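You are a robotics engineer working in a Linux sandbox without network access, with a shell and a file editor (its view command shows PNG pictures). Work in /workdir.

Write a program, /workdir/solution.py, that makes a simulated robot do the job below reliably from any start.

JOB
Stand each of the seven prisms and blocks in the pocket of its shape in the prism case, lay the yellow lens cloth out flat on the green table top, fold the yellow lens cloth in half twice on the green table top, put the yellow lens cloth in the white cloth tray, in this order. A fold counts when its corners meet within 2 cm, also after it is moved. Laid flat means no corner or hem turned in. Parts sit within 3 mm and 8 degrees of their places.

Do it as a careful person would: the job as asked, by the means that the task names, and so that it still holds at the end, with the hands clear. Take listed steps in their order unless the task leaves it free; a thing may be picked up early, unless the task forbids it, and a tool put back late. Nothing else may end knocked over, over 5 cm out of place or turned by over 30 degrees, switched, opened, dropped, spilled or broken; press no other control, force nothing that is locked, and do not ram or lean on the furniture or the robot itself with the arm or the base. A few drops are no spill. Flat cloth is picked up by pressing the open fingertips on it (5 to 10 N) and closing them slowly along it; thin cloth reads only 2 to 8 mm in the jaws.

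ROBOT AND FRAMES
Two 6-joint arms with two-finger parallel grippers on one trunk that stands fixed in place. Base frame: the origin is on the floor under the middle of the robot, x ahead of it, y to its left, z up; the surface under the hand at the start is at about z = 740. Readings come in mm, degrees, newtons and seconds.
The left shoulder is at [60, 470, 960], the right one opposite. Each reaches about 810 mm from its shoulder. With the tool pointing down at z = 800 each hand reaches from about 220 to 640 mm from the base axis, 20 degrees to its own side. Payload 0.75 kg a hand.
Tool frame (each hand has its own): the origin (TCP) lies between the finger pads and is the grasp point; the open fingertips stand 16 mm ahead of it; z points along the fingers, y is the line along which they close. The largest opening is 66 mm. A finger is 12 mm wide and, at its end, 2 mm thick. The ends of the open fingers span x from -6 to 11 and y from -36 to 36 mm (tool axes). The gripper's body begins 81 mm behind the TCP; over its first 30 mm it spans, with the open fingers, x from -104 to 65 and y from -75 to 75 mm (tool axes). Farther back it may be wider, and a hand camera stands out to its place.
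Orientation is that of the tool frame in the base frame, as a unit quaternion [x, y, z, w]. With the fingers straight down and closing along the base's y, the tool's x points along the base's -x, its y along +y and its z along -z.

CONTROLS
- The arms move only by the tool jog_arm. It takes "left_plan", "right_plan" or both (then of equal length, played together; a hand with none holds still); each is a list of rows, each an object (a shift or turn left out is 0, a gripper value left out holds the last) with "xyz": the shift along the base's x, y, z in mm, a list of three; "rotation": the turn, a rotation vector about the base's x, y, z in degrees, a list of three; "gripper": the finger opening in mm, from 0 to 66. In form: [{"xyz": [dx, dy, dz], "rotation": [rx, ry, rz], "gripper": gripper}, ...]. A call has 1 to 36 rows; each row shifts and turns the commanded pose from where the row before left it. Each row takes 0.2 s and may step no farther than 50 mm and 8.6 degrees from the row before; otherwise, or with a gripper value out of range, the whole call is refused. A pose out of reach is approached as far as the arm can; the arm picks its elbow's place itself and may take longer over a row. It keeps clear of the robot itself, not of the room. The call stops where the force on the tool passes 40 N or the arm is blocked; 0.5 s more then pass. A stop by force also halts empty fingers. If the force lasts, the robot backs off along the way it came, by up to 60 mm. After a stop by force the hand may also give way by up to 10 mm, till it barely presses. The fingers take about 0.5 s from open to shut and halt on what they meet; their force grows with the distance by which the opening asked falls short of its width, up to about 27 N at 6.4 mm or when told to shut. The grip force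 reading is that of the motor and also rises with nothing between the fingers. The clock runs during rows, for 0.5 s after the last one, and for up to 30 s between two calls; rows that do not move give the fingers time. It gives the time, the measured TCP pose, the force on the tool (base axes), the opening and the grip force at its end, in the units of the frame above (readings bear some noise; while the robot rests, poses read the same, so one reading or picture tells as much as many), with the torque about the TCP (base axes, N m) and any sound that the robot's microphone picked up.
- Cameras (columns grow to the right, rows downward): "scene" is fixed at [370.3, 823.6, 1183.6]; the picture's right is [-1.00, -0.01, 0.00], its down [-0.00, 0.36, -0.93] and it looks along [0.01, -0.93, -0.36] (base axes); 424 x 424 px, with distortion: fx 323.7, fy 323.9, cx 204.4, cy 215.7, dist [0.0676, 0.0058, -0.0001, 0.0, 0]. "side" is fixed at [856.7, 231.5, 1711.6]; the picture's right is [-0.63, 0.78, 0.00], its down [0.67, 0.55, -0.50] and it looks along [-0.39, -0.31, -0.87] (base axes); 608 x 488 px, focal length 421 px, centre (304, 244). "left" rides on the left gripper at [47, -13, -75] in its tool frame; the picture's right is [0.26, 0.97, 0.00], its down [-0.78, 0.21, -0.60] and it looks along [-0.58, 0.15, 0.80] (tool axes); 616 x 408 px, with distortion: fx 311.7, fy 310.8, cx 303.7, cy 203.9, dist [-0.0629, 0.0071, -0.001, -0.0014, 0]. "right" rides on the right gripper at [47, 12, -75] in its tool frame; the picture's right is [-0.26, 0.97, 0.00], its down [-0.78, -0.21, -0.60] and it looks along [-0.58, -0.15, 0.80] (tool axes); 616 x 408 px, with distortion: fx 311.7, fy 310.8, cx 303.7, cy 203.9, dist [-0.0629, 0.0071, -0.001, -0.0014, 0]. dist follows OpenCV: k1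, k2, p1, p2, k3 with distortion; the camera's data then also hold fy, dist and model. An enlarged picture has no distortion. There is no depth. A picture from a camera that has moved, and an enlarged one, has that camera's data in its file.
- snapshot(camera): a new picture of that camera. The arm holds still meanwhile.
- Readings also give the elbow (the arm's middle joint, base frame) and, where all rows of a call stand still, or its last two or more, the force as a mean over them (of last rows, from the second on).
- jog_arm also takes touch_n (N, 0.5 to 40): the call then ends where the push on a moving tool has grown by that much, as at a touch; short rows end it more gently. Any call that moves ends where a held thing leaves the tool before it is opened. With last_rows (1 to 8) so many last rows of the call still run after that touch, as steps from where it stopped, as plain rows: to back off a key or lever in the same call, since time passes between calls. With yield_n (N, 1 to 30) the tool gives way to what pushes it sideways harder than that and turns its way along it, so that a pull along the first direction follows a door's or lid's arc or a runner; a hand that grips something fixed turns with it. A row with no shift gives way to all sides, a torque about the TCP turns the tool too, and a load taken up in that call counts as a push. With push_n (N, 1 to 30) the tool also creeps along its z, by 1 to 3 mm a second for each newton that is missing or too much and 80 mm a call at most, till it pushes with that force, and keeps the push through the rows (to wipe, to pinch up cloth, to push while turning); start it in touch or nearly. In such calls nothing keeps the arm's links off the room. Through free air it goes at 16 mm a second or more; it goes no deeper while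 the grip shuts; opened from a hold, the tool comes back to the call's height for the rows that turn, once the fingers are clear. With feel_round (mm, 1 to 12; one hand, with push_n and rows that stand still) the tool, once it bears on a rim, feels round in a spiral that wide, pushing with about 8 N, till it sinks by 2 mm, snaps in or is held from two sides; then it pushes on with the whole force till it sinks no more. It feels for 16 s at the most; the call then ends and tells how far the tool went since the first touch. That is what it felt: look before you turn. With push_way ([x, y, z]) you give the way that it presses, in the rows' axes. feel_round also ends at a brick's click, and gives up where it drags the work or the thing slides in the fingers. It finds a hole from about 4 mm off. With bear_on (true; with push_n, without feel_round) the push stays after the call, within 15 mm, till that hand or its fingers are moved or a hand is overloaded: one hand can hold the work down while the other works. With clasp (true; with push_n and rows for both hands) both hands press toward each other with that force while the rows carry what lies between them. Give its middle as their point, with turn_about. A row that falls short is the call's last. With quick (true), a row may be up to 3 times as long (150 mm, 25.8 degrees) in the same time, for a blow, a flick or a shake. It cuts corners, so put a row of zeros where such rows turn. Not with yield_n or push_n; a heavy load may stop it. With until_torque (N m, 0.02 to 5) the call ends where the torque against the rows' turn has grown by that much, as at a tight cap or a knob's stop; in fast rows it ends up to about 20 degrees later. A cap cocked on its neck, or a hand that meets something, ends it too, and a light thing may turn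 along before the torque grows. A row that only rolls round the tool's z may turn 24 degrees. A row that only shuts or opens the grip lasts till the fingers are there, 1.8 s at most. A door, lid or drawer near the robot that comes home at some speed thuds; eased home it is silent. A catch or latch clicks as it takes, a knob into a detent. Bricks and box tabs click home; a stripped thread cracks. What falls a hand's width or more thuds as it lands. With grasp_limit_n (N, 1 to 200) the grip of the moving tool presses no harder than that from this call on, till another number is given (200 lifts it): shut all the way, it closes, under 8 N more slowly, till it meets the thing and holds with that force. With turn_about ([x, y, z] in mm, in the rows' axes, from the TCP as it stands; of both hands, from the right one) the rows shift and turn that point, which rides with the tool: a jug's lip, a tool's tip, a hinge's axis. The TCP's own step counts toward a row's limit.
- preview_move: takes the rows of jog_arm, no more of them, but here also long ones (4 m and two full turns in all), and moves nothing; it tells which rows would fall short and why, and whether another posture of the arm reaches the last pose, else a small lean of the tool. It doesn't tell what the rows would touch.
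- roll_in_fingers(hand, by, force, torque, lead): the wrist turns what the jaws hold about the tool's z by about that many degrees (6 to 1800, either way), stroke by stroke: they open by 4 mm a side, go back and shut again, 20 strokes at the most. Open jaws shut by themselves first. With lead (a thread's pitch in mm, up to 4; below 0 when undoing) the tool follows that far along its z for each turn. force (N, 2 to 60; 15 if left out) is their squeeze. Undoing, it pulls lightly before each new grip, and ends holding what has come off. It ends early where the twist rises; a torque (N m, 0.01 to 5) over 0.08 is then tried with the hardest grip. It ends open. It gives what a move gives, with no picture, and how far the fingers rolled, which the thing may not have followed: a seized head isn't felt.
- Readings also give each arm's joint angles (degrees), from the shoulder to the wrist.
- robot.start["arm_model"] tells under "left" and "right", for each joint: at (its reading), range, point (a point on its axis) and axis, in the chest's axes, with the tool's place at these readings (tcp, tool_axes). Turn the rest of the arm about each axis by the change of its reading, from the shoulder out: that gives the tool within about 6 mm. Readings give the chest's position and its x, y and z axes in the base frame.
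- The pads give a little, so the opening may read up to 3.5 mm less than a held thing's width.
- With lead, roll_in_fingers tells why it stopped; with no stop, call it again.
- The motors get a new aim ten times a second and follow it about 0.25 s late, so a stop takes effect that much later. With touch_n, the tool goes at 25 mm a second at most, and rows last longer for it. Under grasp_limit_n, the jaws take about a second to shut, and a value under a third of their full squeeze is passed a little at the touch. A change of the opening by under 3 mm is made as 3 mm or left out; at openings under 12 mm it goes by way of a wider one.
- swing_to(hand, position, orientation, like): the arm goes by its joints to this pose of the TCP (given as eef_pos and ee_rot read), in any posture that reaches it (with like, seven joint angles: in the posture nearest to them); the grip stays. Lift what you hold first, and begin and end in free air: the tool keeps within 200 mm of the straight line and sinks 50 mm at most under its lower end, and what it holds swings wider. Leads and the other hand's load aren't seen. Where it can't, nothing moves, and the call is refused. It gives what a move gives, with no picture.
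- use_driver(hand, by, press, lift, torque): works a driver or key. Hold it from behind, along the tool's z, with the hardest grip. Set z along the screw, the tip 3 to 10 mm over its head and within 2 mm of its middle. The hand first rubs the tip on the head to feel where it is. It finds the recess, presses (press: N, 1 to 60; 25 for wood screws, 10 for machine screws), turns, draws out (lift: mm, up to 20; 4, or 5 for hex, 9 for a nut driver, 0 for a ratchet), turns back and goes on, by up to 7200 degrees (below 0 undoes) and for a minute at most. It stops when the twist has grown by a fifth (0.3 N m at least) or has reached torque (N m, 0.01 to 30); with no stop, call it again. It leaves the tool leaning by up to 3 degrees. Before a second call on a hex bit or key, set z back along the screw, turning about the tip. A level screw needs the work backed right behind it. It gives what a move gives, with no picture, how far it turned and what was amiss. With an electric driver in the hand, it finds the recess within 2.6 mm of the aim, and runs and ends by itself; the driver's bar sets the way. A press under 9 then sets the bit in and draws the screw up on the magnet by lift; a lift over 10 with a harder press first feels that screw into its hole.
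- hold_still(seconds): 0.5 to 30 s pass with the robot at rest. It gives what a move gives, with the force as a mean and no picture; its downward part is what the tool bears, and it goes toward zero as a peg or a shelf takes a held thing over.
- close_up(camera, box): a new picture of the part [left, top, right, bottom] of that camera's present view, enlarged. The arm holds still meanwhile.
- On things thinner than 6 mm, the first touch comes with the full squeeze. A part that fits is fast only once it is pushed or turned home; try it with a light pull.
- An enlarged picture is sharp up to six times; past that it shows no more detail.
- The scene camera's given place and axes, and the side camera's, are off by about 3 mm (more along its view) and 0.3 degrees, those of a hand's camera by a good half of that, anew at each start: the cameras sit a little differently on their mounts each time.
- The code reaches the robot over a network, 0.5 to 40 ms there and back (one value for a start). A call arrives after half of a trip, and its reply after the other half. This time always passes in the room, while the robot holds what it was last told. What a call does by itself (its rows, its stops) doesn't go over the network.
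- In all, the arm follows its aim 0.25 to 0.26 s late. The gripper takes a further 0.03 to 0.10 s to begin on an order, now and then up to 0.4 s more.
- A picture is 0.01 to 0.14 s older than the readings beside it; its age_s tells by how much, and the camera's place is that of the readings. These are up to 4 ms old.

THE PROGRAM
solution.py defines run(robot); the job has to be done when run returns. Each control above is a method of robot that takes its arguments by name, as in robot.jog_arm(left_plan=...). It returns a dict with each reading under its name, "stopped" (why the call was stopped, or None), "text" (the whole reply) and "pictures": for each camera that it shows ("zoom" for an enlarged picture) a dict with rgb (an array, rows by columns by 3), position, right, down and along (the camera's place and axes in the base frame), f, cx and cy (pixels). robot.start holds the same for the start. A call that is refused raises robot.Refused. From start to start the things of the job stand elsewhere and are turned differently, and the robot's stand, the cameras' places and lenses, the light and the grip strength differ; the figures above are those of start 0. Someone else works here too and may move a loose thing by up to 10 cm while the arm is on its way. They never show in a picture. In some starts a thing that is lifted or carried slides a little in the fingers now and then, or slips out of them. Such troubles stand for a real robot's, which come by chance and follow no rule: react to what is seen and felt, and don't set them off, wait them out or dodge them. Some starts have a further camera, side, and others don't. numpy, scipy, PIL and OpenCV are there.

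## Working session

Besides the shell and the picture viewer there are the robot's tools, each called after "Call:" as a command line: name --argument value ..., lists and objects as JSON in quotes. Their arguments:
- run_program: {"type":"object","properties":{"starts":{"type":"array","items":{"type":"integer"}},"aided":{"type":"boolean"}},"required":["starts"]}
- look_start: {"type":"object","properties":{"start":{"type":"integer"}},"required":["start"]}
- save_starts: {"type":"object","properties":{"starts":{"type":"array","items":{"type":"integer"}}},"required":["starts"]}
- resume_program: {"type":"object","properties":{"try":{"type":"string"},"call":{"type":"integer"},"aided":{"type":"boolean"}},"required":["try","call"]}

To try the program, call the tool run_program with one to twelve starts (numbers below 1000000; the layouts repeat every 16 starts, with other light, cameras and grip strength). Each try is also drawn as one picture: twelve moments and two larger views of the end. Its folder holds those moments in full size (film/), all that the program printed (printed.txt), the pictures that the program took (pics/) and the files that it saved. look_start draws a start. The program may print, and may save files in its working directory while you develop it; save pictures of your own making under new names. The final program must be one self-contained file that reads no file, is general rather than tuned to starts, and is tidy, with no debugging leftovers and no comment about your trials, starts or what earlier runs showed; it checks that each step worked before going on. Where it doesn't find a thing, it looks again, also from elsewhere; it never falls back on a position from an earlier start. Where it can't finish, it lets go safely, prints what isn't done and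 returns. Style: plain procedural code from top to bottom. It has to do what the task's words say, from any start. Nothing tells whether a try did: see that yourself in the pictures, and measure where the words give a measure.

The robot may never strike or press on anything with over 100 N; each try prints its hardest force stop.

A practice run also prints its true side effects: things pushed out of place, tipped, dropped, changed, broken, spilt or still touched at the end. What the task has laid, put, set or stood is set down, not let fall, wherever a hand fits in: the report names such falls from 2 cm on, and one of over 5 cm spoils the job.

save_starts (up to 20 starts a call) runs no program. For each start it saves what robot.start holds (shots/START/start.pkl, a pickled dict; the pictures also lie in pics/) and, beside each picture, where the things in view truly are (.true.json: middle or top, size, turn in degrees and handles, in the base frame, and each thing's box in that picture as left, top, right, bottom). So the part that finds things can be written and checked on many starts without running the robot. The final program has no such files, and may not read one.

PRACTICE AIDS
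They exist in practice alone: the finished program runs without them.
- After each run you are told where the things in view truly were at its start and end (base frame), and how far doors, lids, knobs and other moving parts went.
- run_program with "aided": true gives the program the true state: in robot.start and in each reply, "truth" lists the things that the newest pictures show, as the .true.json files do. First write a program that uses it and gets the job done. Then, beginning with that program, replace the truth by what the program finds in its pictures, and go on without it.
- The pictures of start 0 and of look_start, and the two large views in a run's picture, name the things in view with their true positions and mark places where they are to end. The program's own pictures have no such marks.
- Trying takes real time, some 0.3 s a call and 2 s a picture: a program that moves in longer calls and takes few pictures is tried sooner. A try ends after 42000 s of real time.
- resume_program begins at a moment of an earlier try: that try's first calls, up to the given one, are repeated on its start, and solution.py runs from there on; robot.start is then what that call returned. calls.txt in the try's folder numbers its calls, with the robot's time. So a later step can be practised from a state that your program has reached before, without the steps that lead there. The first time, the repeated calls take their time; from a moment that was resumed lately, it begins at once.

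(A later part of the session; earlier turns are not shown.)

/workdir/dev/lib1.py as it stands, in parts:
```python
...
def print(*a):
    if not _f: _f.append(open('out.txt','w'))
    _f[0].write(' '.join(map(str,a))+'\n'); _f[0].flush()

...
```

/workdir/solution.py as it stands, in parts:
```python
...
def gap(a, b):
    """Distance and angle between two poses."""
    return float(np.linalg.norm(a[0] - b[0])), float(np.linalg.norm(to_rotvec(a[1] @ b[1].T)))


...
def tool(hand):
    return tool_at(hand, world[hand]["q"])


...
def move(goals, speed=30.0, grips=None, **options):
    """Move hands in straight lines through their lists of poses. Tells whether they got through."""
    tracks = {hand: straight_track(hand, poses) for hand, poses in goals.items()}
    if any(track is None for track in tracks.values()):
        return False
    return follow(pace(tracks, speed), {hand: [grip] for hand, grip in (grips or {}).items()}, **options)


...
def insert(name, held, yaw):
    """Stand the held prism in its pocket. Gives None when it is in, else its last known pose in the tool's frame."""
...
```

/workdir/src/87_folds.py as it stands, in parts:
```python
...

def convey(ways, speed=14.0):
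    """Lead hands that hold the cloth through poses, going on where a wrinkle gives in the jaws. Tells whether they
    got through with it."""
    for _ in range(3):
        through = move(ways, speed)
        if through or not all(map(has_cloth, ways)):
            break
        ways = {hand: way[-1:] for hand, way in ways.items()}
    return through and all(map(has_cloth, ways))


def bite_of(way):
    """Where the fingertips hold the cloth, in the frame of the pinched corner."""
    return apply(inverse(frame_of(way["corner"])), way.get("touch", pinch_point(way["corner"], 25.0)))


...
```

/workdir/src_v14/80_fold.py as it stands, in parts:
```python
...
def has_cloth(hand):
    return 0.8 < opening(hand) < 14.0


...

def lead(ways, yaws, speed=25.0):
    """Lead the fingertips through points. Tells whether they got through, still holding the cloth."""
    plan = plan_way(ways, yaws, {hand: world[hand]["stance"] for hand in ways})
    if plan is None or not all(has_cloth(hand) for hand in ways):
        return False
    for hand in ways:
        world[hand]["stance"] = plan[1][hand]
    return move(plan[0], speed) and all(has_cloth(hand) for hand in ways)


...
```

```bash
cd /workdir && cat src/85_spread.py; cat dev/mk.sh dev/e86.py dev/e87.py dev/e89.py; cat dev/ov.sh
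```

```text
# ---------------------------------------------------------------- spreading the cloth

# The record of a lay: the spots that were held, the way in which the cloth trails from them, spots to be shunned
# and, of a folded cloth, the open corners.
NO_LAY = {"held": [], "out": None, "shunned": [], "open": []}


def spot_on(outline, k, doubt):
    """A point of an outline, described like a corner."""
    ahead, behind = outline[(k + 12) % len(outline)] - outline[k], outline[k - 12] - outline[k]
    angle = (heading(behind) - heading(ahead)) % 360.0
    return {"at": outline[k], "inward": heading(ahead) + angle / 2, "angle": angle, "doubt": doubt}


def likely_corners(outline, last):
    """An outline's corners, with less doubt on those that the last lay makes likely to be the cloth's own."""
    corners, is_open = corners_along(outline), area_of(outline) > 0.72 * CLOTH_SIDE ** 2
    known = [(spot, doubt) for spot, doubt in last["held"] if doubt < 12.0 or is_open]
    if last["out"] is not None:
        known.append((outline[(outline @ last["out"][:2]).argmax()], 0.0))
    for spot, doubt in known:
        near = [corner for corner in corners if np.linalg.norm(corner["at"] - spot[:2]) < 32.0]
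        if not near:
            near = [spot_on(outline, np.linalg.norm(outline - spot[:2], axis=1).argmin(), 40.0)]
            corners += near
        corner = min(near, key=lambda corner: corner["doubt"])
        corner["doubt"] = corner["doubt"] + 20.0 if is_open and doubt else 1.0 + 0.2 * min(corner["doubt"], 40.0)
    for corner in corners:
        corner["doubt"] += 25.0 * sum(np.linalg.norm(corner["at"] - spot) < 40.0 for spot in last["shunned"])
    return corners


def pairs_along(outline, corners, spent):
    """Pairs of spots on an outline that may be neighbouring corners of the cloth, with their doubt; the best first."""
    pairs = []
    for first in sorted(corners, key=lambda corner: corner["doubt"])[:4]:
        within = np.linalg.norm(outline - first["at"], axis=1) < 0.85 * CLOTH_SIDE
        for second in corners + [spot_on(outline, k, 50.0) for k in np.flatnonzero(within != np.roll(within, 1))]:
            span = np.linalg.norm(first["at"] - second["at"])
            doubt = first["doubt"] + min(second["doubt"], 50.0) + 0.15 * max(0.0, 275.0 - span) + 1.5 * max(0.0, span - 298.0)
            if spent and all(min(np.linalg.norm(c["at"] - spot[:2]) for spot in spent) < 55.0 for c in (first, second)):
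                doubt += 70.0
            if span > 150.0 and first["doubt"] < min(second["doubt"], 35.0):
                pairs.append((doubt, first, second))
    return sorted(pairs, key=lambda pair: pair[0])


def turned_stances(pair):
    """Stances for both hands on a pair of spots that suit them also when these have become the cloth's far corners."""
    line, options = pair[0]["at"] - pair[1]["at"], {}
    for hand, corner, side in zip(HANDS, pair, (0.5, -0.5)):
        end = world["place"][0] + [CLOTH_SIDE / 2, side * np.linalg.norm(line), 0.0]
        outward, spin = heading(end - world[hand]["shoulder"]), turn_to_front(hand, corner, heading(line))
        options[hand] = pinch_stances(hand, corner, lambda yaw: 0.25 * max(0.0, abs(wrap(yaw - outward) + spin) - 45.0))
    return next((ways for ways in joint_stances(options) if apart_at({hand: ways[hand]["hover"] for hand in HANDS}) > 40.0), None)


def opening_hold(outline, last):
    """The stances from which a crumpled cloth is likeliest to open, of both hands or else of one; None out of reach."""
    corners = last["open"] or likely_corners(outline, last)
    spent, best = [spot for spot, _ in last["held"]], (110.0, None)
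    if len(spent) == 1:
        spent.append(outline[(outline @ last["out"][:2]).argmax()])
    for doubt, *pair in pairs_along(outline, corners, spent)[:6]:
        for left, right in (pair, pair[::-1]):
            twist = abs(wrap(heading(left["at"] - right["at"]) - 90.0))
            chosen = twist < 125.0 and doubt < best[0] and turned_stances((left, right))
            if chosen:
                cost = doubt + 0.05 * twist + 0.2 * sum(way["cost"] for way in chosen.values())
                best = min(best, (cost, chosen), key=lambda option: option[0])
    if best[1] is None:
        for corner, hand in itertools.product(corners, HANDS):
            for way in pinch_stances(hand, corner)[:1]:
                best = min(best, (corner["doubt"] + 0.3 * way["cost"] - 1e3, {hand: way}), key=lambda option: option[0])
    return best[1]


def hang_and_lay(chosen, last):
    """Pinch the cloth at these stances, let it hang and trail it onto its place. Gives a record of that lay."""
    place = world["place"]
    step_aside(hand for hand in HANDS if hand not in chosen)
    if not pinch(chosen, TOP_PINCH if last["open"] else 0):
        return dict(last, open=[], shunned=last["shunned"] + [way["corner"]["at"] for way in chosen.values()])
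    if len(chosen) == 1:
        out = trail_across(*chosen, place)
    else:
        out = bearing(180.0) if lay_down(place[0] + [CLOTH_SIDE / 2 - 8.0, 0.0, 0.0]) else None
    held = [(tip(hand), way["corner"]["doubt"]) for hand, way in chosen.items()]
    put_down(place)
    world["cloth"] = place[0]
    return NO_LAY if out is None else dict(NO_LAY, held=held, out=out)


def turn_longest_hem(outline):
    """Of a cloth with a side hem folded in, turn the longest side to the robot. Tells whether there was such a hem."""
    corners = four_corners(outline, 0.0)
    (left, near, right, far), stray = shape_of(outline, corners)
    if area_of(outline) < 0.66 * CLOTH_SIDE ** 2 or stray > 35.0 or max(left, right) < max(near, far) + 10.0:
        return False
    swivel(pose_of(np.array([corner["at"] for corner in corners])), 90.0 if left > right else -90.0, 0.2 * (near + far))
    return True


def spread_cloth():
    """Hang the cloth from spots ever nearer to two of its corners till it lies open, and flatten it. Where a corner
    stays tucked under, the cloth is turned over by its near corners. Tells whether it lies flat."""
    last, slack = dict(NO_LAY, open=world.pop("open corners", [])), 0.0
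    for _ in range(20):
        outline = see_cloth()
        world["last"] = last
        checkpoint("w%d" % _)
        corners = open_corners(outline, min(25.0 + 2.0 * slack, 36.0))
        if corners and flatten(corners, slack):
            return True
        if corners:
            outline, quad = see_quadrangle()
            last, slack = dict(NO_LAY, shunned=[] if quad is None else 2 * [quad[0], quad[3]]), slack + 3.0
        if outline is not None and turn_longest_hem(outline):
            outline, last = see_cloth(), NO_LAY
        chosen = None if outline is None else opening_hold(outline, last)
        log("CHOSE", chosen and {h: (w["corner"]["at"].round().tolist(), round(w["corner"]["doubt"])) for h, w in chosen.items()})
        if chosen is None:
            return False
        last = hang_and_lay(chosen, last)
        if map_at(tray_region(), outline).any() and see_tray():
            make_room()
    return False
#!/bin/bash
cd /workdir; cat src/*.py dev/hooks.py dev/trace.py "$@" > solution.py; python3 -m py_compile solution.py
dev/dup.sh
# the real job, with logs; then further cycles while time is left
PROBE[0]=False
trace('pick','set_down','move_prism',args=1)
trace('stand_prisms','corners_meet','restore_tray','stow_packet',args=0)
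def measures(quad,outline,depth,length):
    r=_meas(quad,outline,depth,length); T=TC(); D=np.sort(np.linalg.norm(T[:,None]-T[None],axis=2),axis=1)
    log('   verdict',r,'true %.0f'%(D[:,1].max() if length>200 or depth>200 else D.max())); return r
def probe(tag,x):
    if tag=='spread':
        side,c,n,s=x; T=TC(); T=T[np.linalg.norm(T[:,:2]-c['at'],axis=1)<120]
        D=np.linalg.norm(T[:,None]-T[None],axis=2).max(initial=0); D2=np.linalg.norm(T[:,None,:2]-T[None,:,:2],axis=2).max(initial=0)
        where='tray' if np.linalg.norm(c['at']-world['tray'][0][:2])<150 else 'packet' if len(T)>2 else 'strip'
        VIEWS[-1]['peek']=('peek '+where,0,int(side),52,c,None); log('SPREAD',where,int(side),'tips',n,'est',np.round(s),'true %.0f/%.0f'%(D,D2))
_sc2=see_cloth
def see_cloth():
    if world['readings']['clock']>LIMIT+100 and world.get('phase')=='spread': raise RuntimeError('time')
    return _sc2()
_spr=spread_cloth
def spread_cloth():
    world['phase']='spread'; r=_spr(); world['phase']='fold'; return r
_fs=fold_and_stow
def fold_and_stow(within):
    r=_fs(within)
    if r==3:
        log('ACCEPTED'); result('end')
        if world['readings']['clock']<TIME_ALLOWED:
            o,q=see_quadrangle(); world['open corners']=[dict(corner_of(o,q,1),doubt=0.0)]; return 1
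    return r
LIMIT=2000; TIME_ALLOWED=LIMIT-300
main=real_run
LIMIT=1500; TIME_ALLOWED=LIMIT-150
def stand_prisms():
    for n in OUTLINES:
        if n in TRUTH: world['loose'][n]=(np.array(TRUTH[n]['centre']),np.eye(3))
    return True
LIMIT=2900; TIME_ALLOWED=LIMIT-400
for d in runs/$1_*; do echo -n "== ${d##*start}: "; grep -E "CHECKPOINT (prisms|flat)|OUT|SPREAD|ACCEPTED|verdict False|in tray|Traceback|restore_tray.*False" $d/out.txt | sed -E 's/^\[[0-9]+ //; s/CHECKPOINT //; s/^[0-9]+s\] SPREAD //; s/ tips [0-9]+ est//; s/ +/ /g' | cut -c1-70 | tr '\n' ';'; echo; done
```

```bash
cd /workdir && grep -h -i "stop" runs/118_*/out.txt | sed -E 's/^\[[^]]*\] *//; s/[0-9.-]+/N/g' | cut -c1-140 | sort | uniq -c | sort -rn | head -20; cat dev/hooks.py | head -80
```

```text
      9 STOPPED jog_arm stopped in row N (right hand): the held thing left the tool; the commanded pose is now the measured one
      8 STOPPED jog_arm stopped in row N (right hand): the force on the tool passed its limit at N N (the readings are from after the stop); the com
      4 STOPPED jog_arm stopped in row N (left hand): the held thing left the tool; the commanded pose is now the measured one
      1 STOPPED jog_arm stopped in row N (right hand): the force on the tool passed its limit at N N (the readings are from after the stop) (hand on


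# ================= DEV HOOKS (not in the final program)
import pickle as _pk, time as _tm, traceback as _tb
VERBOSE=False; _out=[]; VIEWS=[]; MOVES=[]; TRUTH={}
def log(*a):
    if not _out: _out.append(open('out.txt','w'))
    np.set_printoptions(precision=2,suppress=True,linewidth=200)
    _out[0].write('[%d %.0fs] '%(_Rob.n,world.get('readings',{}).get('clock',0))+' '.join(('%.2f'%x if isinstance(x,float) else str(x)) for x in a)+'\n'); _out[0].flush()
class _Rob:
    n=0
    def __init__(s,r): s.r=r; s.start=r.start; s.Refused=r.Refused; s.note(r.start)
    def note(s,o):
        for t in o.get('truth') or []: TRUTH[t['name']]=t
    def __getattr__(s,name):
        def f(**k):
            o=getattr(s.r,name)(**k); _Rob.n+=1; s.note(o)
            if o.get('stopped'): log('STOPPED',name,o['stopped'][:150])
            if k.get('push_n') and VERBOSE: log('TEXT',o['text'][:900].replace('\n',' | '))
            for key in o:
                if 'short' in key: log('SHORT',key,str(o[key])[:150])
            return o
        return f
_look=look
def look(camera,around=None):
    v=_look(camera,around); v['n']=_Rob.n
    VIEWS.append(dict(v,rgb=cv2.imencode('.png',v['rgb'].astype(np.uint8))[1],tag=world.get('tag'),truth=dict(TRUTH)))
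    return v
_follow=follow
def follow(paths,grips=None,**o):
    before={h:(world[h]['q'].copy(),world[h]['slack'].copy()) for h in paths}
    r=_follow(paths,grips,**o)
    for h in paths: MOVES.append((h,before[h],np.array(paths[h]),world[h]['q'].copy(),r,o))
    return r
def dump():
    _pk.dump(dict(views=VIEWS,moves=MOVES,world={k:v for k,v in world.items() if k not in('robot','readings')},truth=TRUTH,ckpt=CKPT),open('log.pkl','wb'))
def dev_run(robot,fn):
    try: fn(_Rob(robot))
    except Exception: log(_tb.format_exc()); print("EXC",_tb.format_exc()[-200:])
    finally: log('cpu',_tm.process_time()); dump()
CKPT={}
def checkpoint(name):
    w={k:v for k,v in world.items() if k not in('robot','surveyed','lenses')}
    w['readings']={k:v for k,v in w['readings'].items() if k not in('pictures','truth')}
    w['lenses']={c:dict(v,rgb=v['rgb'].shape) for c,v in world['lenses'].items()}
    CKPT[name]=(_Rob.n,_pk.dumps(w)); log('CHECKPOINT',name,_Rob.n)
def restore(robot,blob):
    import base64,zlib
    n,b=_pk.loads(zlib.decompress(base64.b64decode(blob))); world.update(_pk.loads(b)); _Rob.n=n; world['robot']=robot
    for v in world['lenses'].values(): v['rgb']=np.zeros(v['rgb'],np.float32)
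```

```bash
cd /workdir && cat src/70_cloth.py
```

```text
# ---------------------------------------------------------------- seeing the cloth and the tray

CLOTH_SIDE, TRAY_SIDE, TRAY_HEIGHT = 290.0, 210.0, 25.0
MAP_STEP = 2.0
MAP = grid_on((150, -800), (950, 600), MAP_STEP, TABLE_Z + 1.5)
SQUARE = np.array([[1.0, 1], [-1, 1], [-1, -1], [1, -1]]) / 2


def cloth_mask(view):
    """What is yellow in a picture, with the pale sheen on the ridges within it."""
    r, g, b = np.moveaxis(cv2.GaussianBlur(view["rgb"], (0, 0), 0.6) + 4.0, -1, 0).clip(1.0)
    yellow = r * g / (b * b) * (r > 0.9 * g) * (r < 1.55 * g) * (g > 35)
    width = int(view["focal"] / 36) * 2 + 1
    within = cv2.morphologyEx((yellow > 3.0).astype(np.uint8), cv2.MORPH_CLOSE, np.ones((width, width), np.uint8))
    return (within > 0) & (yellow > 1.8)


def largest_patch(mask):
    labels = ndimage.label(mask)[0]
    return ndimage.binary_fill_holes(labels == 1 + np.bincount(labels.ravel(), minlength=2)[1:].argmax())


def depth_in(region):
    """How far each cell of the map lies inside a region; below zero outside it."""
    inner, outer = (cv2.distanceTransform(part.astype(np.uint8), cv2.DIST_L2, 5) for part in (region, ~region))
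    return (inner - outer - np.where(region, 0.5, -0.5)).clip(-500, 500) * MAP_STEP


def map_at(values, points):
    cells = (np.asarray(points, float)[..., :2] - MAP[0, 0, :2]) / MAP_STEP
    return ndimage.map_coordinates(values, [cells[..., 1], cells[..., 0]], order=1, mode="nearest")


def region_of(polygon):
    cells = (np.asarray(polygon)[:, :2] - MAP[0, 0, :2]) / MAP_STEP * 16
    return cv2.fillPoly(np.zeros(MAP.shape[:2], np.uint8), [cells.round().astype(np.int32)], 1, shift=4) > 0


def outline_of(region):
    """Points round a region of the map, counter-clockwise and 2 mm apart."""
    contours = cv2.findContours(region.astype(np.uint8), cv2.RETR_EXTERNAL, cv2.CHAIN_APPROX_NONE)[0]
    line = max(contours, key=len)[::-1, 0] * MAP_STEP + MAP[0, 0, :2]
    line = ndimage.gaussian_filter1d(line, 0.8, axis=0, mode="wrap")
    line = np.r_[line, line[:1]]
    marks = np.r_[0.0, np.cumsum(np.linalg.norm(np.diff(line, axis=0), axis=1))]
    return np.array([np.interp(np.arange(0.0, marks[-1] - 1.0, 2.0), marks, axis) for axis in line.T]).T


def rectangle(place, length, width):
    """The corners of a level rectangle round a pose, counter-clockwise from its far left one."""
    return apply(place, np.c_[SQUARE * [length, width], np.zeros(4)])


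def tray_region():
    return region_of(rectangle(world["tray"], TRAY_SIDE, TRAY_SIDE))


def swing_all(goals, floor=TABLE_Z + 70.0, grip=66.0):
    """Take hands through free air to their joints, together."""
    tracks = {hand: swing_track(hand, q, floor, ()) for hand, q in goals.items()}
    follow(pace(tracks, 45.0), {hand: [grip] for hand in goals})
    return all(gap(tool(hand), tool_at(hand, q))[0] < 15.0 or swing(hand, q, floor) for hand, q in goals.items())


def rest(hand):
    return posture_for(hand, (world[hand]["shoulder"] + [280.0, 0.0, 60.0], pointing(0.0, 15.0)))


def step_aside(hands):
    for hand in hands:
        if np.abs(world[hand]["q"] - rest(hand)).max() > 5.0:
            swing(hand, rest(hand))


def reach_to(hand, point):
    return np.linalg.norm(np.asarray(point)[..., :2] - world[hand]["shoulder"][:2], axis=-1)


def watch(spot):
    """Pictures of a spot of the table from high above, taken by the hands that are near enough."""
    target, goals = lifted(spot, TABLE_Z), {}
    near = sorted(HANDS, key=lambda hand: reach_to(hand, target))
    near = near if reach_to(near[1], target) <= 770.0 else near[:1]
    for hand in near:
        outward = heading(target - world[hand]["shoulder"])
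        options = (viewpoint(hand, target, distance, sight_line(outward, tilt), (305, 95 + 50 * len(near)), outward)
                   for distance, tilt in ((510.0, 18.0), (460.0, 5.0), (435.0, -8.0), (380.0, -15.0)))
        goals[hand] = next((q for q in options if q is not None), None)
    near = [hand for hand in near if goals[hand] is not None]
    if len(near) == 2 and apart_at(goals) < 30.0:
        near = near[:1]
    swing_all({hand: goals[hand] if hand in near else rest(hand) for hand in HANDS})
    return [look(hand) for hand in near]


def chart(views, region=True):
    """Maps of the cloth within a region, of the bare table and of all that the views show."""
    yellow, seen = share_seen(views, [cloth_mask(view) for view in views], MAP)
    green = share_seen(views, [table_and_glass(view)[0] for view in views], MAP)[0]
    return largest_patch(region & (yellow > np.maximum(0.3, 1.1 * green))), green > 0.3, seen > 0.5


def see_cloth():
    """The cloth's outline, from as many views as it takes to see all of it; None if it is nowhere on the table."""
    views, spot, outline = [], world["cloth"], None
    elsewhere = [(450, -50), (520, -380), (520, 250), (680, -250), (420, -600), (420, 550)]
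    for _ in range(7):
        views += watch(spot)
        cloth, _, seen = chart(views)
        if cloth.sum() * MAP_STEP ** 2 < 5000.0:
            spot = elsewhere[0]
            elsewhere = elsewhere[1:] + [spot]
            continue
        outline, world["cloth"] = outline_of(cloth), MAP[cloth].mean(axis=0)
        cut = outline[map_at(depth_in(seen), outline) < 3.0]
        if len(cut) < 3:
            break
        spot = cut[np.linalg.norm(cut - spot[:2], axis=1).argmax()]
    return outline


def area_of(outline):
    return cv2.contourArea(outline.astype(np.float32))


def four_corners(outline, out):
    """An outline's corners as a rectangle's, counter-clockwise from the far left one as seen along the heading `out`."""
    yaw = out + wrap(cv2.minAreaRect(outline.astype(np.float32))[2] - out, 90.0)
    return [{"at": outline[(outline @ bearing(yaw + angle)[:2]).argmax()], "inward": yaw + angle + 180.0, "angle": 90.0}
            for angle in (45.0, 135.0, 225.0, 315.0)]


def shape_of(outline, corners):
    """The lengths of the left, near, right and far side between four corners, and how far the outline strays from them."""
    points = np.array([corner["at"] for corner in corners])
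    stray = max(abs(cv2.pointPolygonTest(points.astype(np.float32), point, True)) for point in outline.tolist())
    return np.linalg.norm(np.roll(points, -1, axis=0) - points, axis=1), stray


def quadrangle(outline, out):
    """Where straight lines along an outline's four sides meet, counter-clockwise from the far left as seen along `out`."""
    ends, lines = np.array([corner["at"] for corner in four_corners(outline, out)]), []
    for first, last in zip(ends, np.roll(ends, -1, axis=0)):
        length, along = np.linalg.norm(last - first), unit(last - first)
        x, y = np.array([along, [-along[1], along[0]]]) @ (outline - (first + last) / 2).T
        own = (np.abs(x) < 0.5 * length - 14.0) & (np.abs(y) < 35.0)
        dx, dy, *point = cv2.fitLine((outline[own] if own.sum() > 5 else np.array([first, last])).astype(np.float32),
                                     cv2.DIST_HUBER, 1.5, 0.01, 0.01).ravel()
        lines.append([-dy, dx, dy * point[0] - dx * point[1]])
    meetings = np.cross(np.roll(lines, 1, axis=0), lines)
    return meetings[:, :2] / (meetings[:, 2:] + 1e-9)


def corner_of(outline, quad, k):
    """A corner of the cloth's quadrangle, with how far the cloth stops short of it and how blunt it is there."""
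    inward = heading(unit(quad[k - 1] - quad[k]) + unit(quad[(k + 1) % 4] - quad[k]))
    depth, across = ((outline - quad[k]) @ turn(2, inward)[:2, :2]).T
    return {"at": quad[k], "inward": inward, "angle": 90.0, "short": depth.min(), "blunt": np.ptp(across[depth < depth.min() + 9.0]) - 18.0}


def frame_of(spot):
    return lifted(spot["at"], TABLE_Z), turn(2, spot["inward"])


def find_tip(hand, corner, within, height=2.0):
    """The cloth's corner near a given one, as a hand's camera shows it, and whether the table shows beyond it.
    None if no cloth lies there."""
    view, frame = look(hand), frame_of(corner)
    grid, free = grid_on((-within, -within), (within, within), 0.5, height), ~finger_mask(view)
    yellow = sample(cloth_mask(view) & free, project(view, apply(frame, grid))) > 0.5
    points = grid[largest_patch(yellow) & yellow]
    if len(points) < 120:
        return None
    foremost = points[points[:, 0] < points[:, 0].min() + 20.0]
    point = np.array([foremost[:, 0].max() - 0.5 * np.sqrt(len(foremost)), foremost[:, 1].mean(), 0.0])
    beyond = apply(frame, point + grid_on((-3, -4), (0, 5), 1.0, height))
    return dict(corner, at=apply(frame, point)[:2], plain=sample(free, project(view, beyond)).min() > 0.5)


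def innermost_line(strength):
    """The row in each column of a line of strong cells that runs right across a picture, as far down as one does."""
    gain, steps = strength * np.linspace(1.0, 4.0, len(strength))[:, None], np.arange(-4, 5)
    totals, bend = [gain[:, 0]], -0.03 * steps ** 2
    for column in gain.T[1:]:
        totals.append(column + ndimage.grey_dilation(totals[-1], structure=bend))
    rows = [totals.pop().argmax()]
    for total in totals[::-1]:
        near = np.clip(rows[-1] + steps, 0, len(total) - 1)
        rows.append(near[(total[near] + bend).argmax()])
    return np.array(rows[::-1])


def layer_tips(view, corner):
    """The tips of the layers at a corner of the folded cloth: those on its outline, and that of the innermost hem."""
    grid = apply(frame_of(corner), grid_on((-30, -40), (65, 40), 0.25, 4.0)).transpose(1, 0, 2)
    pixels = project(view, grid)
    yellow, seen = sample(cloth_mask(view), pixels) > 0.5, inside(view, pixels, 12.0)
    if not yellow.any() or yellow[seen].all():
        return np.zeros((0, 3))
    red, _, blue = np.log(np.moveaxis(sample(view["rgb"], pixels), -1, 0) + 20.0)
    tint = cv2.GaussianBlur(red - blue, (0, 0), 1.2)
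    own, other, shade = np.median(tint[yellow]), np.median(tint[seen & ~yellow]), np.median(red[yellow]) - red
    cloth = largest_patch((tint > other + (own - other) * np.interp(shade, (0.2, 0.6), (0.5, 0.68))) | yellow & (shade < 0.1))
    step = ndimage.gaussian_filter(np.where(cloth | yellow, red, 3.5), 1.6, order=(1, 0)).clip(0)
    hem = innermost_line(seen * np.minimum(ndimage.white_tophat(step, (17, 1)) / 0.012, 1.0) ** 2)
    rim = np.where(cloth.any(axis=0), cloth.argmax(axis=0), len(cloth) - 1)
    peaks = [find_peaks(slope * np.arange(len(rim)) - rim, prominence=3.0, wlen=41)[0] for slope in (-0.3, 0.3)]
    peaks = np.concatenate(peaks + [[rim.argmin()]])
    peaks, top = peaks[rim[peaks] < rim.min() + 100], ndimage.uniform_filter1d(hem.astype(float), 5).argmin()
    return np.r_[grid[rim[peaks], peaks], [grid[hem[top], top]]]


def pose_of(quad):
    return lifted(quad.mean(axis=0), TABLE_Z), turn(2, heading(quad[0] + quad[3] - quad[1] - quad[2]))


def sides_of(quad):
    return np.linalg.norm(np.roll(quad, -1, axis=0) - quad, axis=1)


def find_tray(views):
    """The pose of the tray's floor, by matching a white square on the green; None if the views do not show it."""
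    greens = [table_and_glass(view)[0] for view in views]
    whites = [(view["rgb"].min(axis=2) > 85) & ~green & ~cloth_mask(view) for view, green in zip(views, greens)]
    white, green = (share_seen(views, masks, MAP + (TRAY_HEIGHT - 4.0) * UP)[0] for masks in (whites, greens))
    evidence, half, best = np.float32(white * (MAP[..., 0] > 200.0) - green), 90, (0.0, None)
    for yaw in np.arange(-45.0, 45.0, 1.5):
        pattern = np.zeros((2 * half + 1, 2 * half + 1), np.float32)
        for side, value in ((TRAY_SIDE + 40.0, -1.0), (TRAY_SIDE, 1.0), (TRAY_SIDE - 70.0, 0.3)):
            corners = (SQUARE @ turn(2, yaw)[:2, :2].T * side / MAP_STEP + half) * 16
            cv2.fillPoly(pattern, [corners.round().astype(np.int32)], value, shift=4)
        _, score, _, (x, y) = cv2.minMaxLoc(cv2.filter2D(evidence, -1, pattern / np.abs(pattern).sum()))
        if score > best[0]:
            best = (score, (lifted(MAP[y, x], TABLE_Z + 3.0), turn(2, yaw)))
    return best[1] if best[0] > 0.4 else None


def corners_along(outline):
    """The convex corners of an outline, each with its place, inward bisector and angle."""
    def angles(reach):
        ahead, behind = np.roll(outline, -reach, axis=0) - outline, np.roll(outline, reach, axis=0) - outline
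        return np.degrees(np.arctan2(behind[:, 1], behind[:, 0]) - np.arctan2(ahead[:, 1], ahead[:, 0])) % 360, ahead

    wide, ahead = angles(14)
    fine = angles(6)[0]
    blunt = wide + fine
    peaks = np.flatnonzero((blunt == ndimage.minimum_filter1d(blunt, 21, mode="wrap")) & (wide < 150))
    return [{"at": outline[k], "inward": heading(ahead[k]) + wide[k] / 2, "angle": wide[k],
             "doubt": abs(wide[k] - 92.0) + 0.7 * abs(fine[k] - 98.0)} for k in peaks]


def choose_place(room):
    """The pose at which the flat cloth has room on the table, within reach of both hands."""
    clear = depth_in(~region_of(rectangle(world["case"], *2 * CASE_HALF[:2])))
    middles = grid_on((390, -220), (425, 5), 5.0, TABLE_Z).reshape(-1, 1, 3)
    rim = middles + along_outline(SQUARE * 295.0, 20.0, 0.0)[0]
    nearest = map_at(clear, rim).min(axis=1)
    cost = 2.0 * (30.0 - map_at(room, rim[:, rim[0, :, 0] > 280.0]).min(axis=1)).clip(0)
    cost += 3.0 * (30.0 - nearest).clip(0) + 0.3 * (70.0 - nearest).clip(0) - 0.5 * middles[:, 0, 0]
    reach = reach_to("left", middles + [147.0, 147.0, 0.0])[:, 0]
    cost += 0.1 * reach + 0.4 * (reach - 670.0).clip(0) + 10.0 * (reach - 700.0).clip(0)
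    return middles[cost.argmin(), 0], np.eye(3)
```

```bash
cd /workdir && python3 - <<'E'
import sys; sys.path.insert(0,'dev'); from ed import F
f=F('src/87_folds.py')
old=f.fn('convey'); print(repr(old[-60:]))
s=open('src/87_folds.py').read()
a=s.index('def convey'); b=s.index('def bite_of')
open('src/87_folds.py','w').write(s[:a]+s[b:])
s=open('src/80_fold.py').read()
new='''def convey(ways, speed=14.0):
    """Lead hands that hold the cloth through poses, going on where a wrinkle gives in the jaws. Tells whether they
    got through with it."""
    for _ in range(3):
        through = move(ways, speed)
        if through or not all(map(has_cloth, ways)):
            break
        reached = min(np.argmin([gap(tool(hand), pose)[0] for pose in way]) for hand, way in ways.items())
        ways = {hand: way[reached:] for hand, way in ways.items()}
    return through and all(map(has_cloth, ways))


def lead('''
s=s.replace('def lead(',new,1)
s=s.replace('    return move(plan[0], speed) and all(has_cloth(hand) for hand in ways)\n','    return convey(plan[0], speed)\n')
open('src/80_fold.py','w').write(s)
E
dev/mk.sh dev/cj.py dev/e86.py dev/e87.py dev/e89.py; python3 dev/names.py solution.py | head; grep -n "tauten\|touch_up" dev/*.py | head; cat dev/cj.py | cut -c1-200 | head -70
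```

```text
's.items()}\n    return through and all(map(has_cloth, ways))\n'
dev/cj.py:1:trace('calibrate_arm','pinch','lay_down','push_tray','scrape','swivel','tauten','flatten','fold_over','stow',args=0)
dev/q4.py:12:        elif t.startswith(('scrape','swivel','tauten')) and line: line+=' '+t[:2].upper()
dev/sp2.py:19:        elif t.startswith(('scrape','swivel','tauten')): line+=' '+t[:2].upper()+('!' if 'False' in t else '')
trace('calibrate_arm','pinch','lay_down','push_tray','scrape','swivel','tauten','flatten','fold_over','stow',args=0)
def TC(): return np.array(TRUTH['yellow lens cloth']['own_corners'])
def own():
    t=TRUTH.get('yellow lens cloth'); return t and (np.array(t['own_corners']).astype(int).tolist(),t['lies_open'],t['top_z'])
_pw=plan_way
def plan_way(*a):
    r=_pw(*a)
    if r is None: log('NO PLAN')
    return r
_sc=see_cloth
def see_cloth():
    world['tag']='watch'; o=_sc(); world['tag']=None
    if o is not None:
        sides,stray=shape_of(o,four_corners(o,0.)); log('SEE area',area_of(o)/9e4,sides.round(),stray,own())
        if area_of(o)>7e4 and TRUTH:
            q=quadrangle(o,0.); T=TC(); s=''
            for k in range(4):
                j=np.linalg.norm(q[k]-T[:,:2],axis=1).argmin(); c=corner_of(o,q,k)
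                s+=' | d%2d z%2d s%2d b%2d'%(np.linalg.norm(q[k]-T[j,:2]),T[j,2]-740,c['short'],c['blunt'])
            log('STATE',TRUTH['yellow lens cloth']['lies_open'],'t%d'%(TRUTH['yellow lens cloth']['top_z']-740),s,sides_of(q).round().astype(int),q.mean(0).round().astype(int),round(heading(pose_of(q)
    return o
_insp=inspect
def inspect(ch):
    world['tag']='hover'; r=_insp(ch); world['tag']=None
    log(' inspect',{h[0]:(w['corner']['at'].round().tolist(),r and r[h]['at'].round().tolist(),round(w['yaw']),w['lean'],round(w['cost'])) for h,w in ch.items()}); return r
_pc=press_and_close
def press_and_close(ch):
    T=TC() if TRUTH else np.zeros((4,3)); _pc(ch)
    for h,w in ch.items():
        d=np.linalg.norm(T[:,:2]-w['corner']['at'],axis=1); k=d.argmin(); R=turn(2,-w['corner']['inward']); c=lifted(w['corner']['at'],TABLE_Z)
        log('PINCH',h[0],w['corner'].get('plies',1),int(w['depth']),'off %d lean %d ang %d r %d'%(wrap(w['yaw']+90-w['corner']['inward'],180),w['lean'],w['corner']['angle'],reach_to(h,c)),'k%d d%d z%d
PROBE=[True]
def probe(tag,hands):
    if tag.startswith('peek'): return peeks(tag,hands)
    if not PROBE[0]: return
    world['tag']='film:'+tag
    if tag=='tight':
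        T=TC(); h=list(hands)[-1]; c=T[np.linalg.norm(T-tip(h),axis=1).argmin()]; look('scene',box_corners(lifted(c,750)+[-15,15,0],[35,35,10])); world['tag']=None; return
    for h in hands: look(h)
    if tag!='look': look('scene',box_corners(lifted(TC().mean(0),770),[130,160,40]))
    world['tag']='film:look' if tag=='look' else None
    if tag!='look': log('  probe',tag,TC().astype(int).tolist(),{h[0]:(tip(h).round().astype(int).tolist(),opening(h)) for h in hands})
def result(tag):
    if not TRUTH: return
    T=TC(); D=np.linalg.norm(T[:,None]-T[None],axis=2); VIEWS[-1]['result']=tag
    log('RES',tag,'max %.0f'%D.max(),['%d/%d: %+.0f %+.0f %+.0f'%(i,j,*(T[i]-T[j])) for i in range(4) for j in range(i) if D[i,j]<80])
def prepare(robot):
    wake_up(robot); locate_case(); swing('right',rest('right'),grip=66.)
    calibrate_arm('left',['left']); swing('left',rest('left')); calibrate_arm('right',['left','right'])
    for n in OUTLINES:
        if n in TRUTH: world['loose'][n]=(np.array(TRUTH[n]['centre']),np.eye(3))
    clear_place(); checkpoint('cal')
def cloth_job(f=None):
    r=(f or fold_and_stow)(); log('FAILED',r); print(r)
    if r: put_down(world['place'])
    if not r: log('restored',restore_tray())
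    result('end')
real_run=run
def run(robot): dev_run(robot,main)
_meas=measures
def measures(quad,outline,depth,length):
    r=_meas(quad,outline,depth,length); T=TC(); D=np.sort(np.linalg.norm(T[:,None]-T[None],axis=2),axis=1)
    worst=D[:,1].max() if length>200 else D.max(); log('   verdict',r,'true %.0f'%worst); return r or worst<40

def rel(tag,targets):
    if not TRUTH: return
    T=TC(); s=''
    for h,t in targets.items():
        s+=' |%s'%h[0]
        for a in range(4):
```

```bash
cd /workdir && bash dev/ov.sh 118 | cut -c1-1100
```

```text
== 141: 331s] prisms 272;562s] flat 378;strip 40 [10.] true 10/5;strip 5 [9.] true 10/5;packet 40 [10.] true 13/13;packet 5 [10.] true 13/13;823s] in tray 7.00;tray 40 [8.] true 10/9;tray 5 [12.] true 10/9;829s] ACCEPTED;832s] OUT 1;1075s] flat 654;strip 40 [11.] true 5/4;strip 5 [5.] true 5/4;packet 40 [44.] true 21/21;packet 5 [19.] true 21/21;1400s] in tray 26.08;tray 40 [27.] true 22/22;tray 5 [22.] true 22/22;1406s] OUT 1;1802s] flat 1028;strip 40 [15.] true 13/3;strip 5 [7.] true 13/3;packet 40 [24.] true 28/28;packet 5 [31.] true 28/28;2027s] OUT 1;2671s] flat 1459;strip 40 [17.] true 13/11;strip 5 [12.] true 13/11;packet 40 [25.] true 22/17;packet 5 [26.] true 22/17;2881s] OUT 1;
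== 142: 478s] prisms 392;754s] flat 518;strip 40 [43.] true 48/47;strip 5 [31.] true 48/47;911s] OUT 1;1615s] flat 921;strip 40 [1.] true 8/8;strip 5 [1.] true 8/8;packet 40 [24.] true 30/30;packet 5 [24.] true 30/30;1857s] OUT 1;2213s] flat 1209;strip 40 [5.] true 7/2;strip 5 [3.] true 7/2;packet 40 [11.] true 20/14;2497s] in tray 22.63;tray 40 [22.] true 24/17;tray 5 [21.] true 24/17;2503s] OUT 1;
== 143: 490s] prisms 349;1825s] flat 962;strip 40 [20.] true 30/30;strip 5 [27.] true 30/30;1973s] OUT 1;2646s] flat 1361;strip 40 [7.] true 8/8;strip 5 [8.] true 8/8;packet 40 [7.] true 13/11;packet 5 [1.] true 13/11;2941s] in tray 10.55;tray 40 [1.] true 13/12;tray 5 [11.] true 13/12;2947s] ACCEPTED;2947s] OUT 3;
== 144: 387s] prisms 297;737s] flat 465;strip 40 [9.] true 9/8;strip 5 [8.] true 9/8;packet 40 [16.] true 22/22;1039s] in tray 23.24;tray 40 [23.] true 23/23;tray 5 [24.] true 23/23;1045s] OUT 1;1519s] flat 837;strip 40 [6.] true 5/4;strip 5 [6.] true 5/4;packet 40 [10.] true 11/5;packet 5 [10.] true 11/5;1797s] OUT 2;2169s] flat 1164;strip 40 [3.] true 5/2;strip 5 [3.] true 5/2;packet 40 [20.] true 25/22;packet 5 [21.] true 25/22;2466s] in tray 9.05;tray 40 [20.] true 23/20;tray 5 [21.] true 23/20;2472s] OUT 1;2883s] flat 1525;strip 40 [2.] true 5/3;strip 5 [3.] true 5/3;packet 40 [5.] true 10/7;packet 5 [6.] true 10/7;3197s] in tray -1.00;tray 40 [5.] true 10/8;tray 5 [4.] true 10/8;3203s] ACCEPTED;3203s] OUT 3;
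== 146: 393s] prisms 288;828s] flat 498;strip 40 [16.] true 6/6;strip 5 [12.] true 6/6;packet 40 [17.] true 18/8;packet 5 [14.] true 18/8;1121s] in tray 19.48;tray 40 [14.] true 15/8;tray 5 [15.] true 15/8;1127s] ACCEPTED;1130s] OUT 1;1434s] flat 805;strip 40 [17.] true 16/14;strip 5 [20.] true 16/14;1569s] OUT 1;1809s] flat 993;strip 40 [5.] true 4/3;strip 5 [3.] true 4/3;packet 40 [18.] true 16/4;packet 5 [11.] true 16/4;2087s] in tray 23.85;tray 40 [18.] true 18/11;tray 5 [19.] true 18/11;2093s] OUT 1;2278s] flat 1236;strip 40 [20.] true 10/3;strip 5 [26.] true 10/3;2439s] OUT 1;2867s] flat 1528;strip 40 [9.] true 10/9;strip 5 [10.] true 10/9;packet 40 [16.] true 17/16;packet 5 [16.] true 17/16;3146s] in tray 17.55;tray 40 [11.] true 11/11;tray 5 [20.] true 11/11;3152s] OUT 1;
== 147: 372s] prisms 284;605s] flat 389;strip 40 [11.] true 12/12;strip 5 [12.] true 12/12;packet 40 [8.] true 15/15;packet 5 [9.] true 15/15;898s] in tray -2.80;tray 40 [6.] true 13/13;tray 5 [5.] true 13/13;904s] ACCEPTED;908s] OUT 1;909s] OUT 0;1257s] flat 731;strip 40 [4.] true 3/3;strip 5 [1.] true 3/3;packet 40 [10.] true 24/21;packet 5 [11.] true 24/21;1538s] in tray -2.43;tray 40 [11.] true 24/20;tray 5 [13.] true 24/20;1545s] ACCEPTED;1548s] OUT 1;1549s] OUT 0;1841s] flat 1026;strip 40 [24.] true 14/8;strip 5 [21.] true 14/8;1968s] OUT 1;2830s] OUT 0;
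== 148: 429s] prisms 328;680s] flat 440;strip 40 [8.] true 13/12;strip 5 [9.] true 13/12;packet 40 [13.] true 18/18;966s] in tray 13.23;tray 40 [19.] true 19/17;tray 5 [24.] true 19/17;972s] OUT 1;1252s] flat 725;strip 40 [7.] true 7/1;strip 5 [8.] true 7/1;packet 40 [14.] true 16/6;packet 5 [12.] true 16/6;1620s] in tray 23.00;tray 40 [13.] true 14/7;tray 5 [14.] true 14/7;1626s] ACCEPTED;1628s] OUT 1;2637s] flat 1389;strip 40 [3.] true 4/4;strip 5 [4.] true 4/4;packet 40 [5.] true 7/6;packet 5 [5.] true 7/6;2929s] in tray 25.00;tray 40 [7.] true 7/6;tray 5 [6.] true 7/6;2935s] ACCEPTED;2935s] OUT 3;
== 149: 362s] prisms 281;670s] flat 440;strip 40 [1.] true 10/10;strip 5 [1.] true 10/10;packet 40 [24.] true 13/13;packet 5 [26.] true 13/13;1014s] OUT 1;1289s] flat 745;strip 40 [8.] true 3/2;strip 5 [7.] true 3/2;packet 40 [7.] true 9/6;1576s] in tray 5.22;tray 40 [13.] true 14/12;tray 5 [14.] true 14/12;1583s] ACCEPTED;1586s] OUT 1;2100s] flat 1143;strip 40 [3.] true 3/3;strip 5 [4.] true 3/3;packet 40 [12.] true 15/14;packet 5 [15.] true 15/14;2362s] in tray 22.41;tray 40 [22.] true 18/18;tray 5 [18.] true 18/18;2368s] OUT 1;2730s] flat 1467;strip 40 [1.] true 19/18;strip 5 [1.] true 19/18;3063s] verdict False true 36;3063s] OUT 1;
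== 150: 319s] prisms 249;809s] flat 480;strip 40 [10.] true 10/10;strip 5 [9.] true 10/10;packet 40 [11.] true 12/12;packet 5 [6.] true 12/12;1078s] in tray 22.55;tray 40 [13.] true 11/11;tray 5 [18.] true 11/11;1084s] OUT 1;1303s] flat 730;strip 40 [6.] true 11/6;strip 5 [5.] true 11/6;packet 40 [1.] true 80/74;packet 5 [1.] true 80/74;1537s] OUT 1;1848s] flat 1008;strip 40 [8.] true 9/8;strip 5 [7.] true 9/8;packet 40 [12.] true 20/12;packet 5 [6.] true 20/12;2138s] in tray 23.05;tray 40 [13.] true 19/9;tray 5 [19.] true 19/9;2144s] OUT 1;2893s] flat 1509;strip 40 [8.] true 9/7;strip 5 [1.] true 9/7;packet 40 [13.] true 11/8;packet 5 [8.] true 11/8;3160s] in tray 20.65;tray 40 [15.] true 14/9;tray 5 [18.] true 14/9;3166s] OUT 1;
== 151: 370s] prisms 276;793s] flat 477;strip 40 [11.] true 11/11;strip 5 [11.] true 11/11;packet 40 [19.] true 23/23;packet 5 [22.] true 23/23;1054s] in tray 16.45;tray 40 [19.] true 22/22;tray 5 [21.] true 22/22;1060s] OUT 1;1347s] flat 758;1393s] verdict False true 28;1393s] OUT 1;1618s] flat 892;strip 40 [33.] true 21/14;strip 5 [18.] true 21/14;1758s] OUT 1;2048s] flat 1101;strip 40 [18.] true 10/9;strip 5 [27.] true 10/9;2167s] OUT 1;2585s] flat 1376;strip 40 [1.] true 7/7;strip 5 [7.] true 7/7;packet 40 [8.] true 13/12;packet 5 [11.] true 13/12;2860s] in tray 22.66;tray 40 [13.] true 10/9;tray 5 [11.] true 10/9;2866s] ACCEPTED;2866s] OUT 3;
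== 152: 389s] prisms 318;1288s] flat 751;strip 40 [10.] true 9/4;strip 5 [7.] true 9/4;packet 40 [6.] true 15/11;packet 5 [13.] true 15/11;1570s] in tray 5.48;tray 40 [15.] true 17/15;tray 5 [19.] true 17/15;1577s] OUT 1;2265s] flat 1218;strip 40 [10.] true 11/9;strip 5 [7.] true 11/9;packet 40 [16.] true 19/18;2559s] in tray 18.65;tray 40 [35.] true 19/15;tray 5 [37.] true 19/15;2566s] OUT 1;
== 153: 417s] prisms 330;687s] flat 451;strip 40 [4.] true 4/4;strip 5 [4.] true 4/4;packet 40 [27.] true 29/29;packet 5 [28.] true 29/29;907s] OUT 1;1388s] flat 797;1420s] verdict False true 13;1420s] OUT 1;2191s] flat 1183;strip 40 [24.] true 10/6;strip 5 [29.] true 10/6;2327s] OUT 1;3059s] Traceback (most recent call last):;
```

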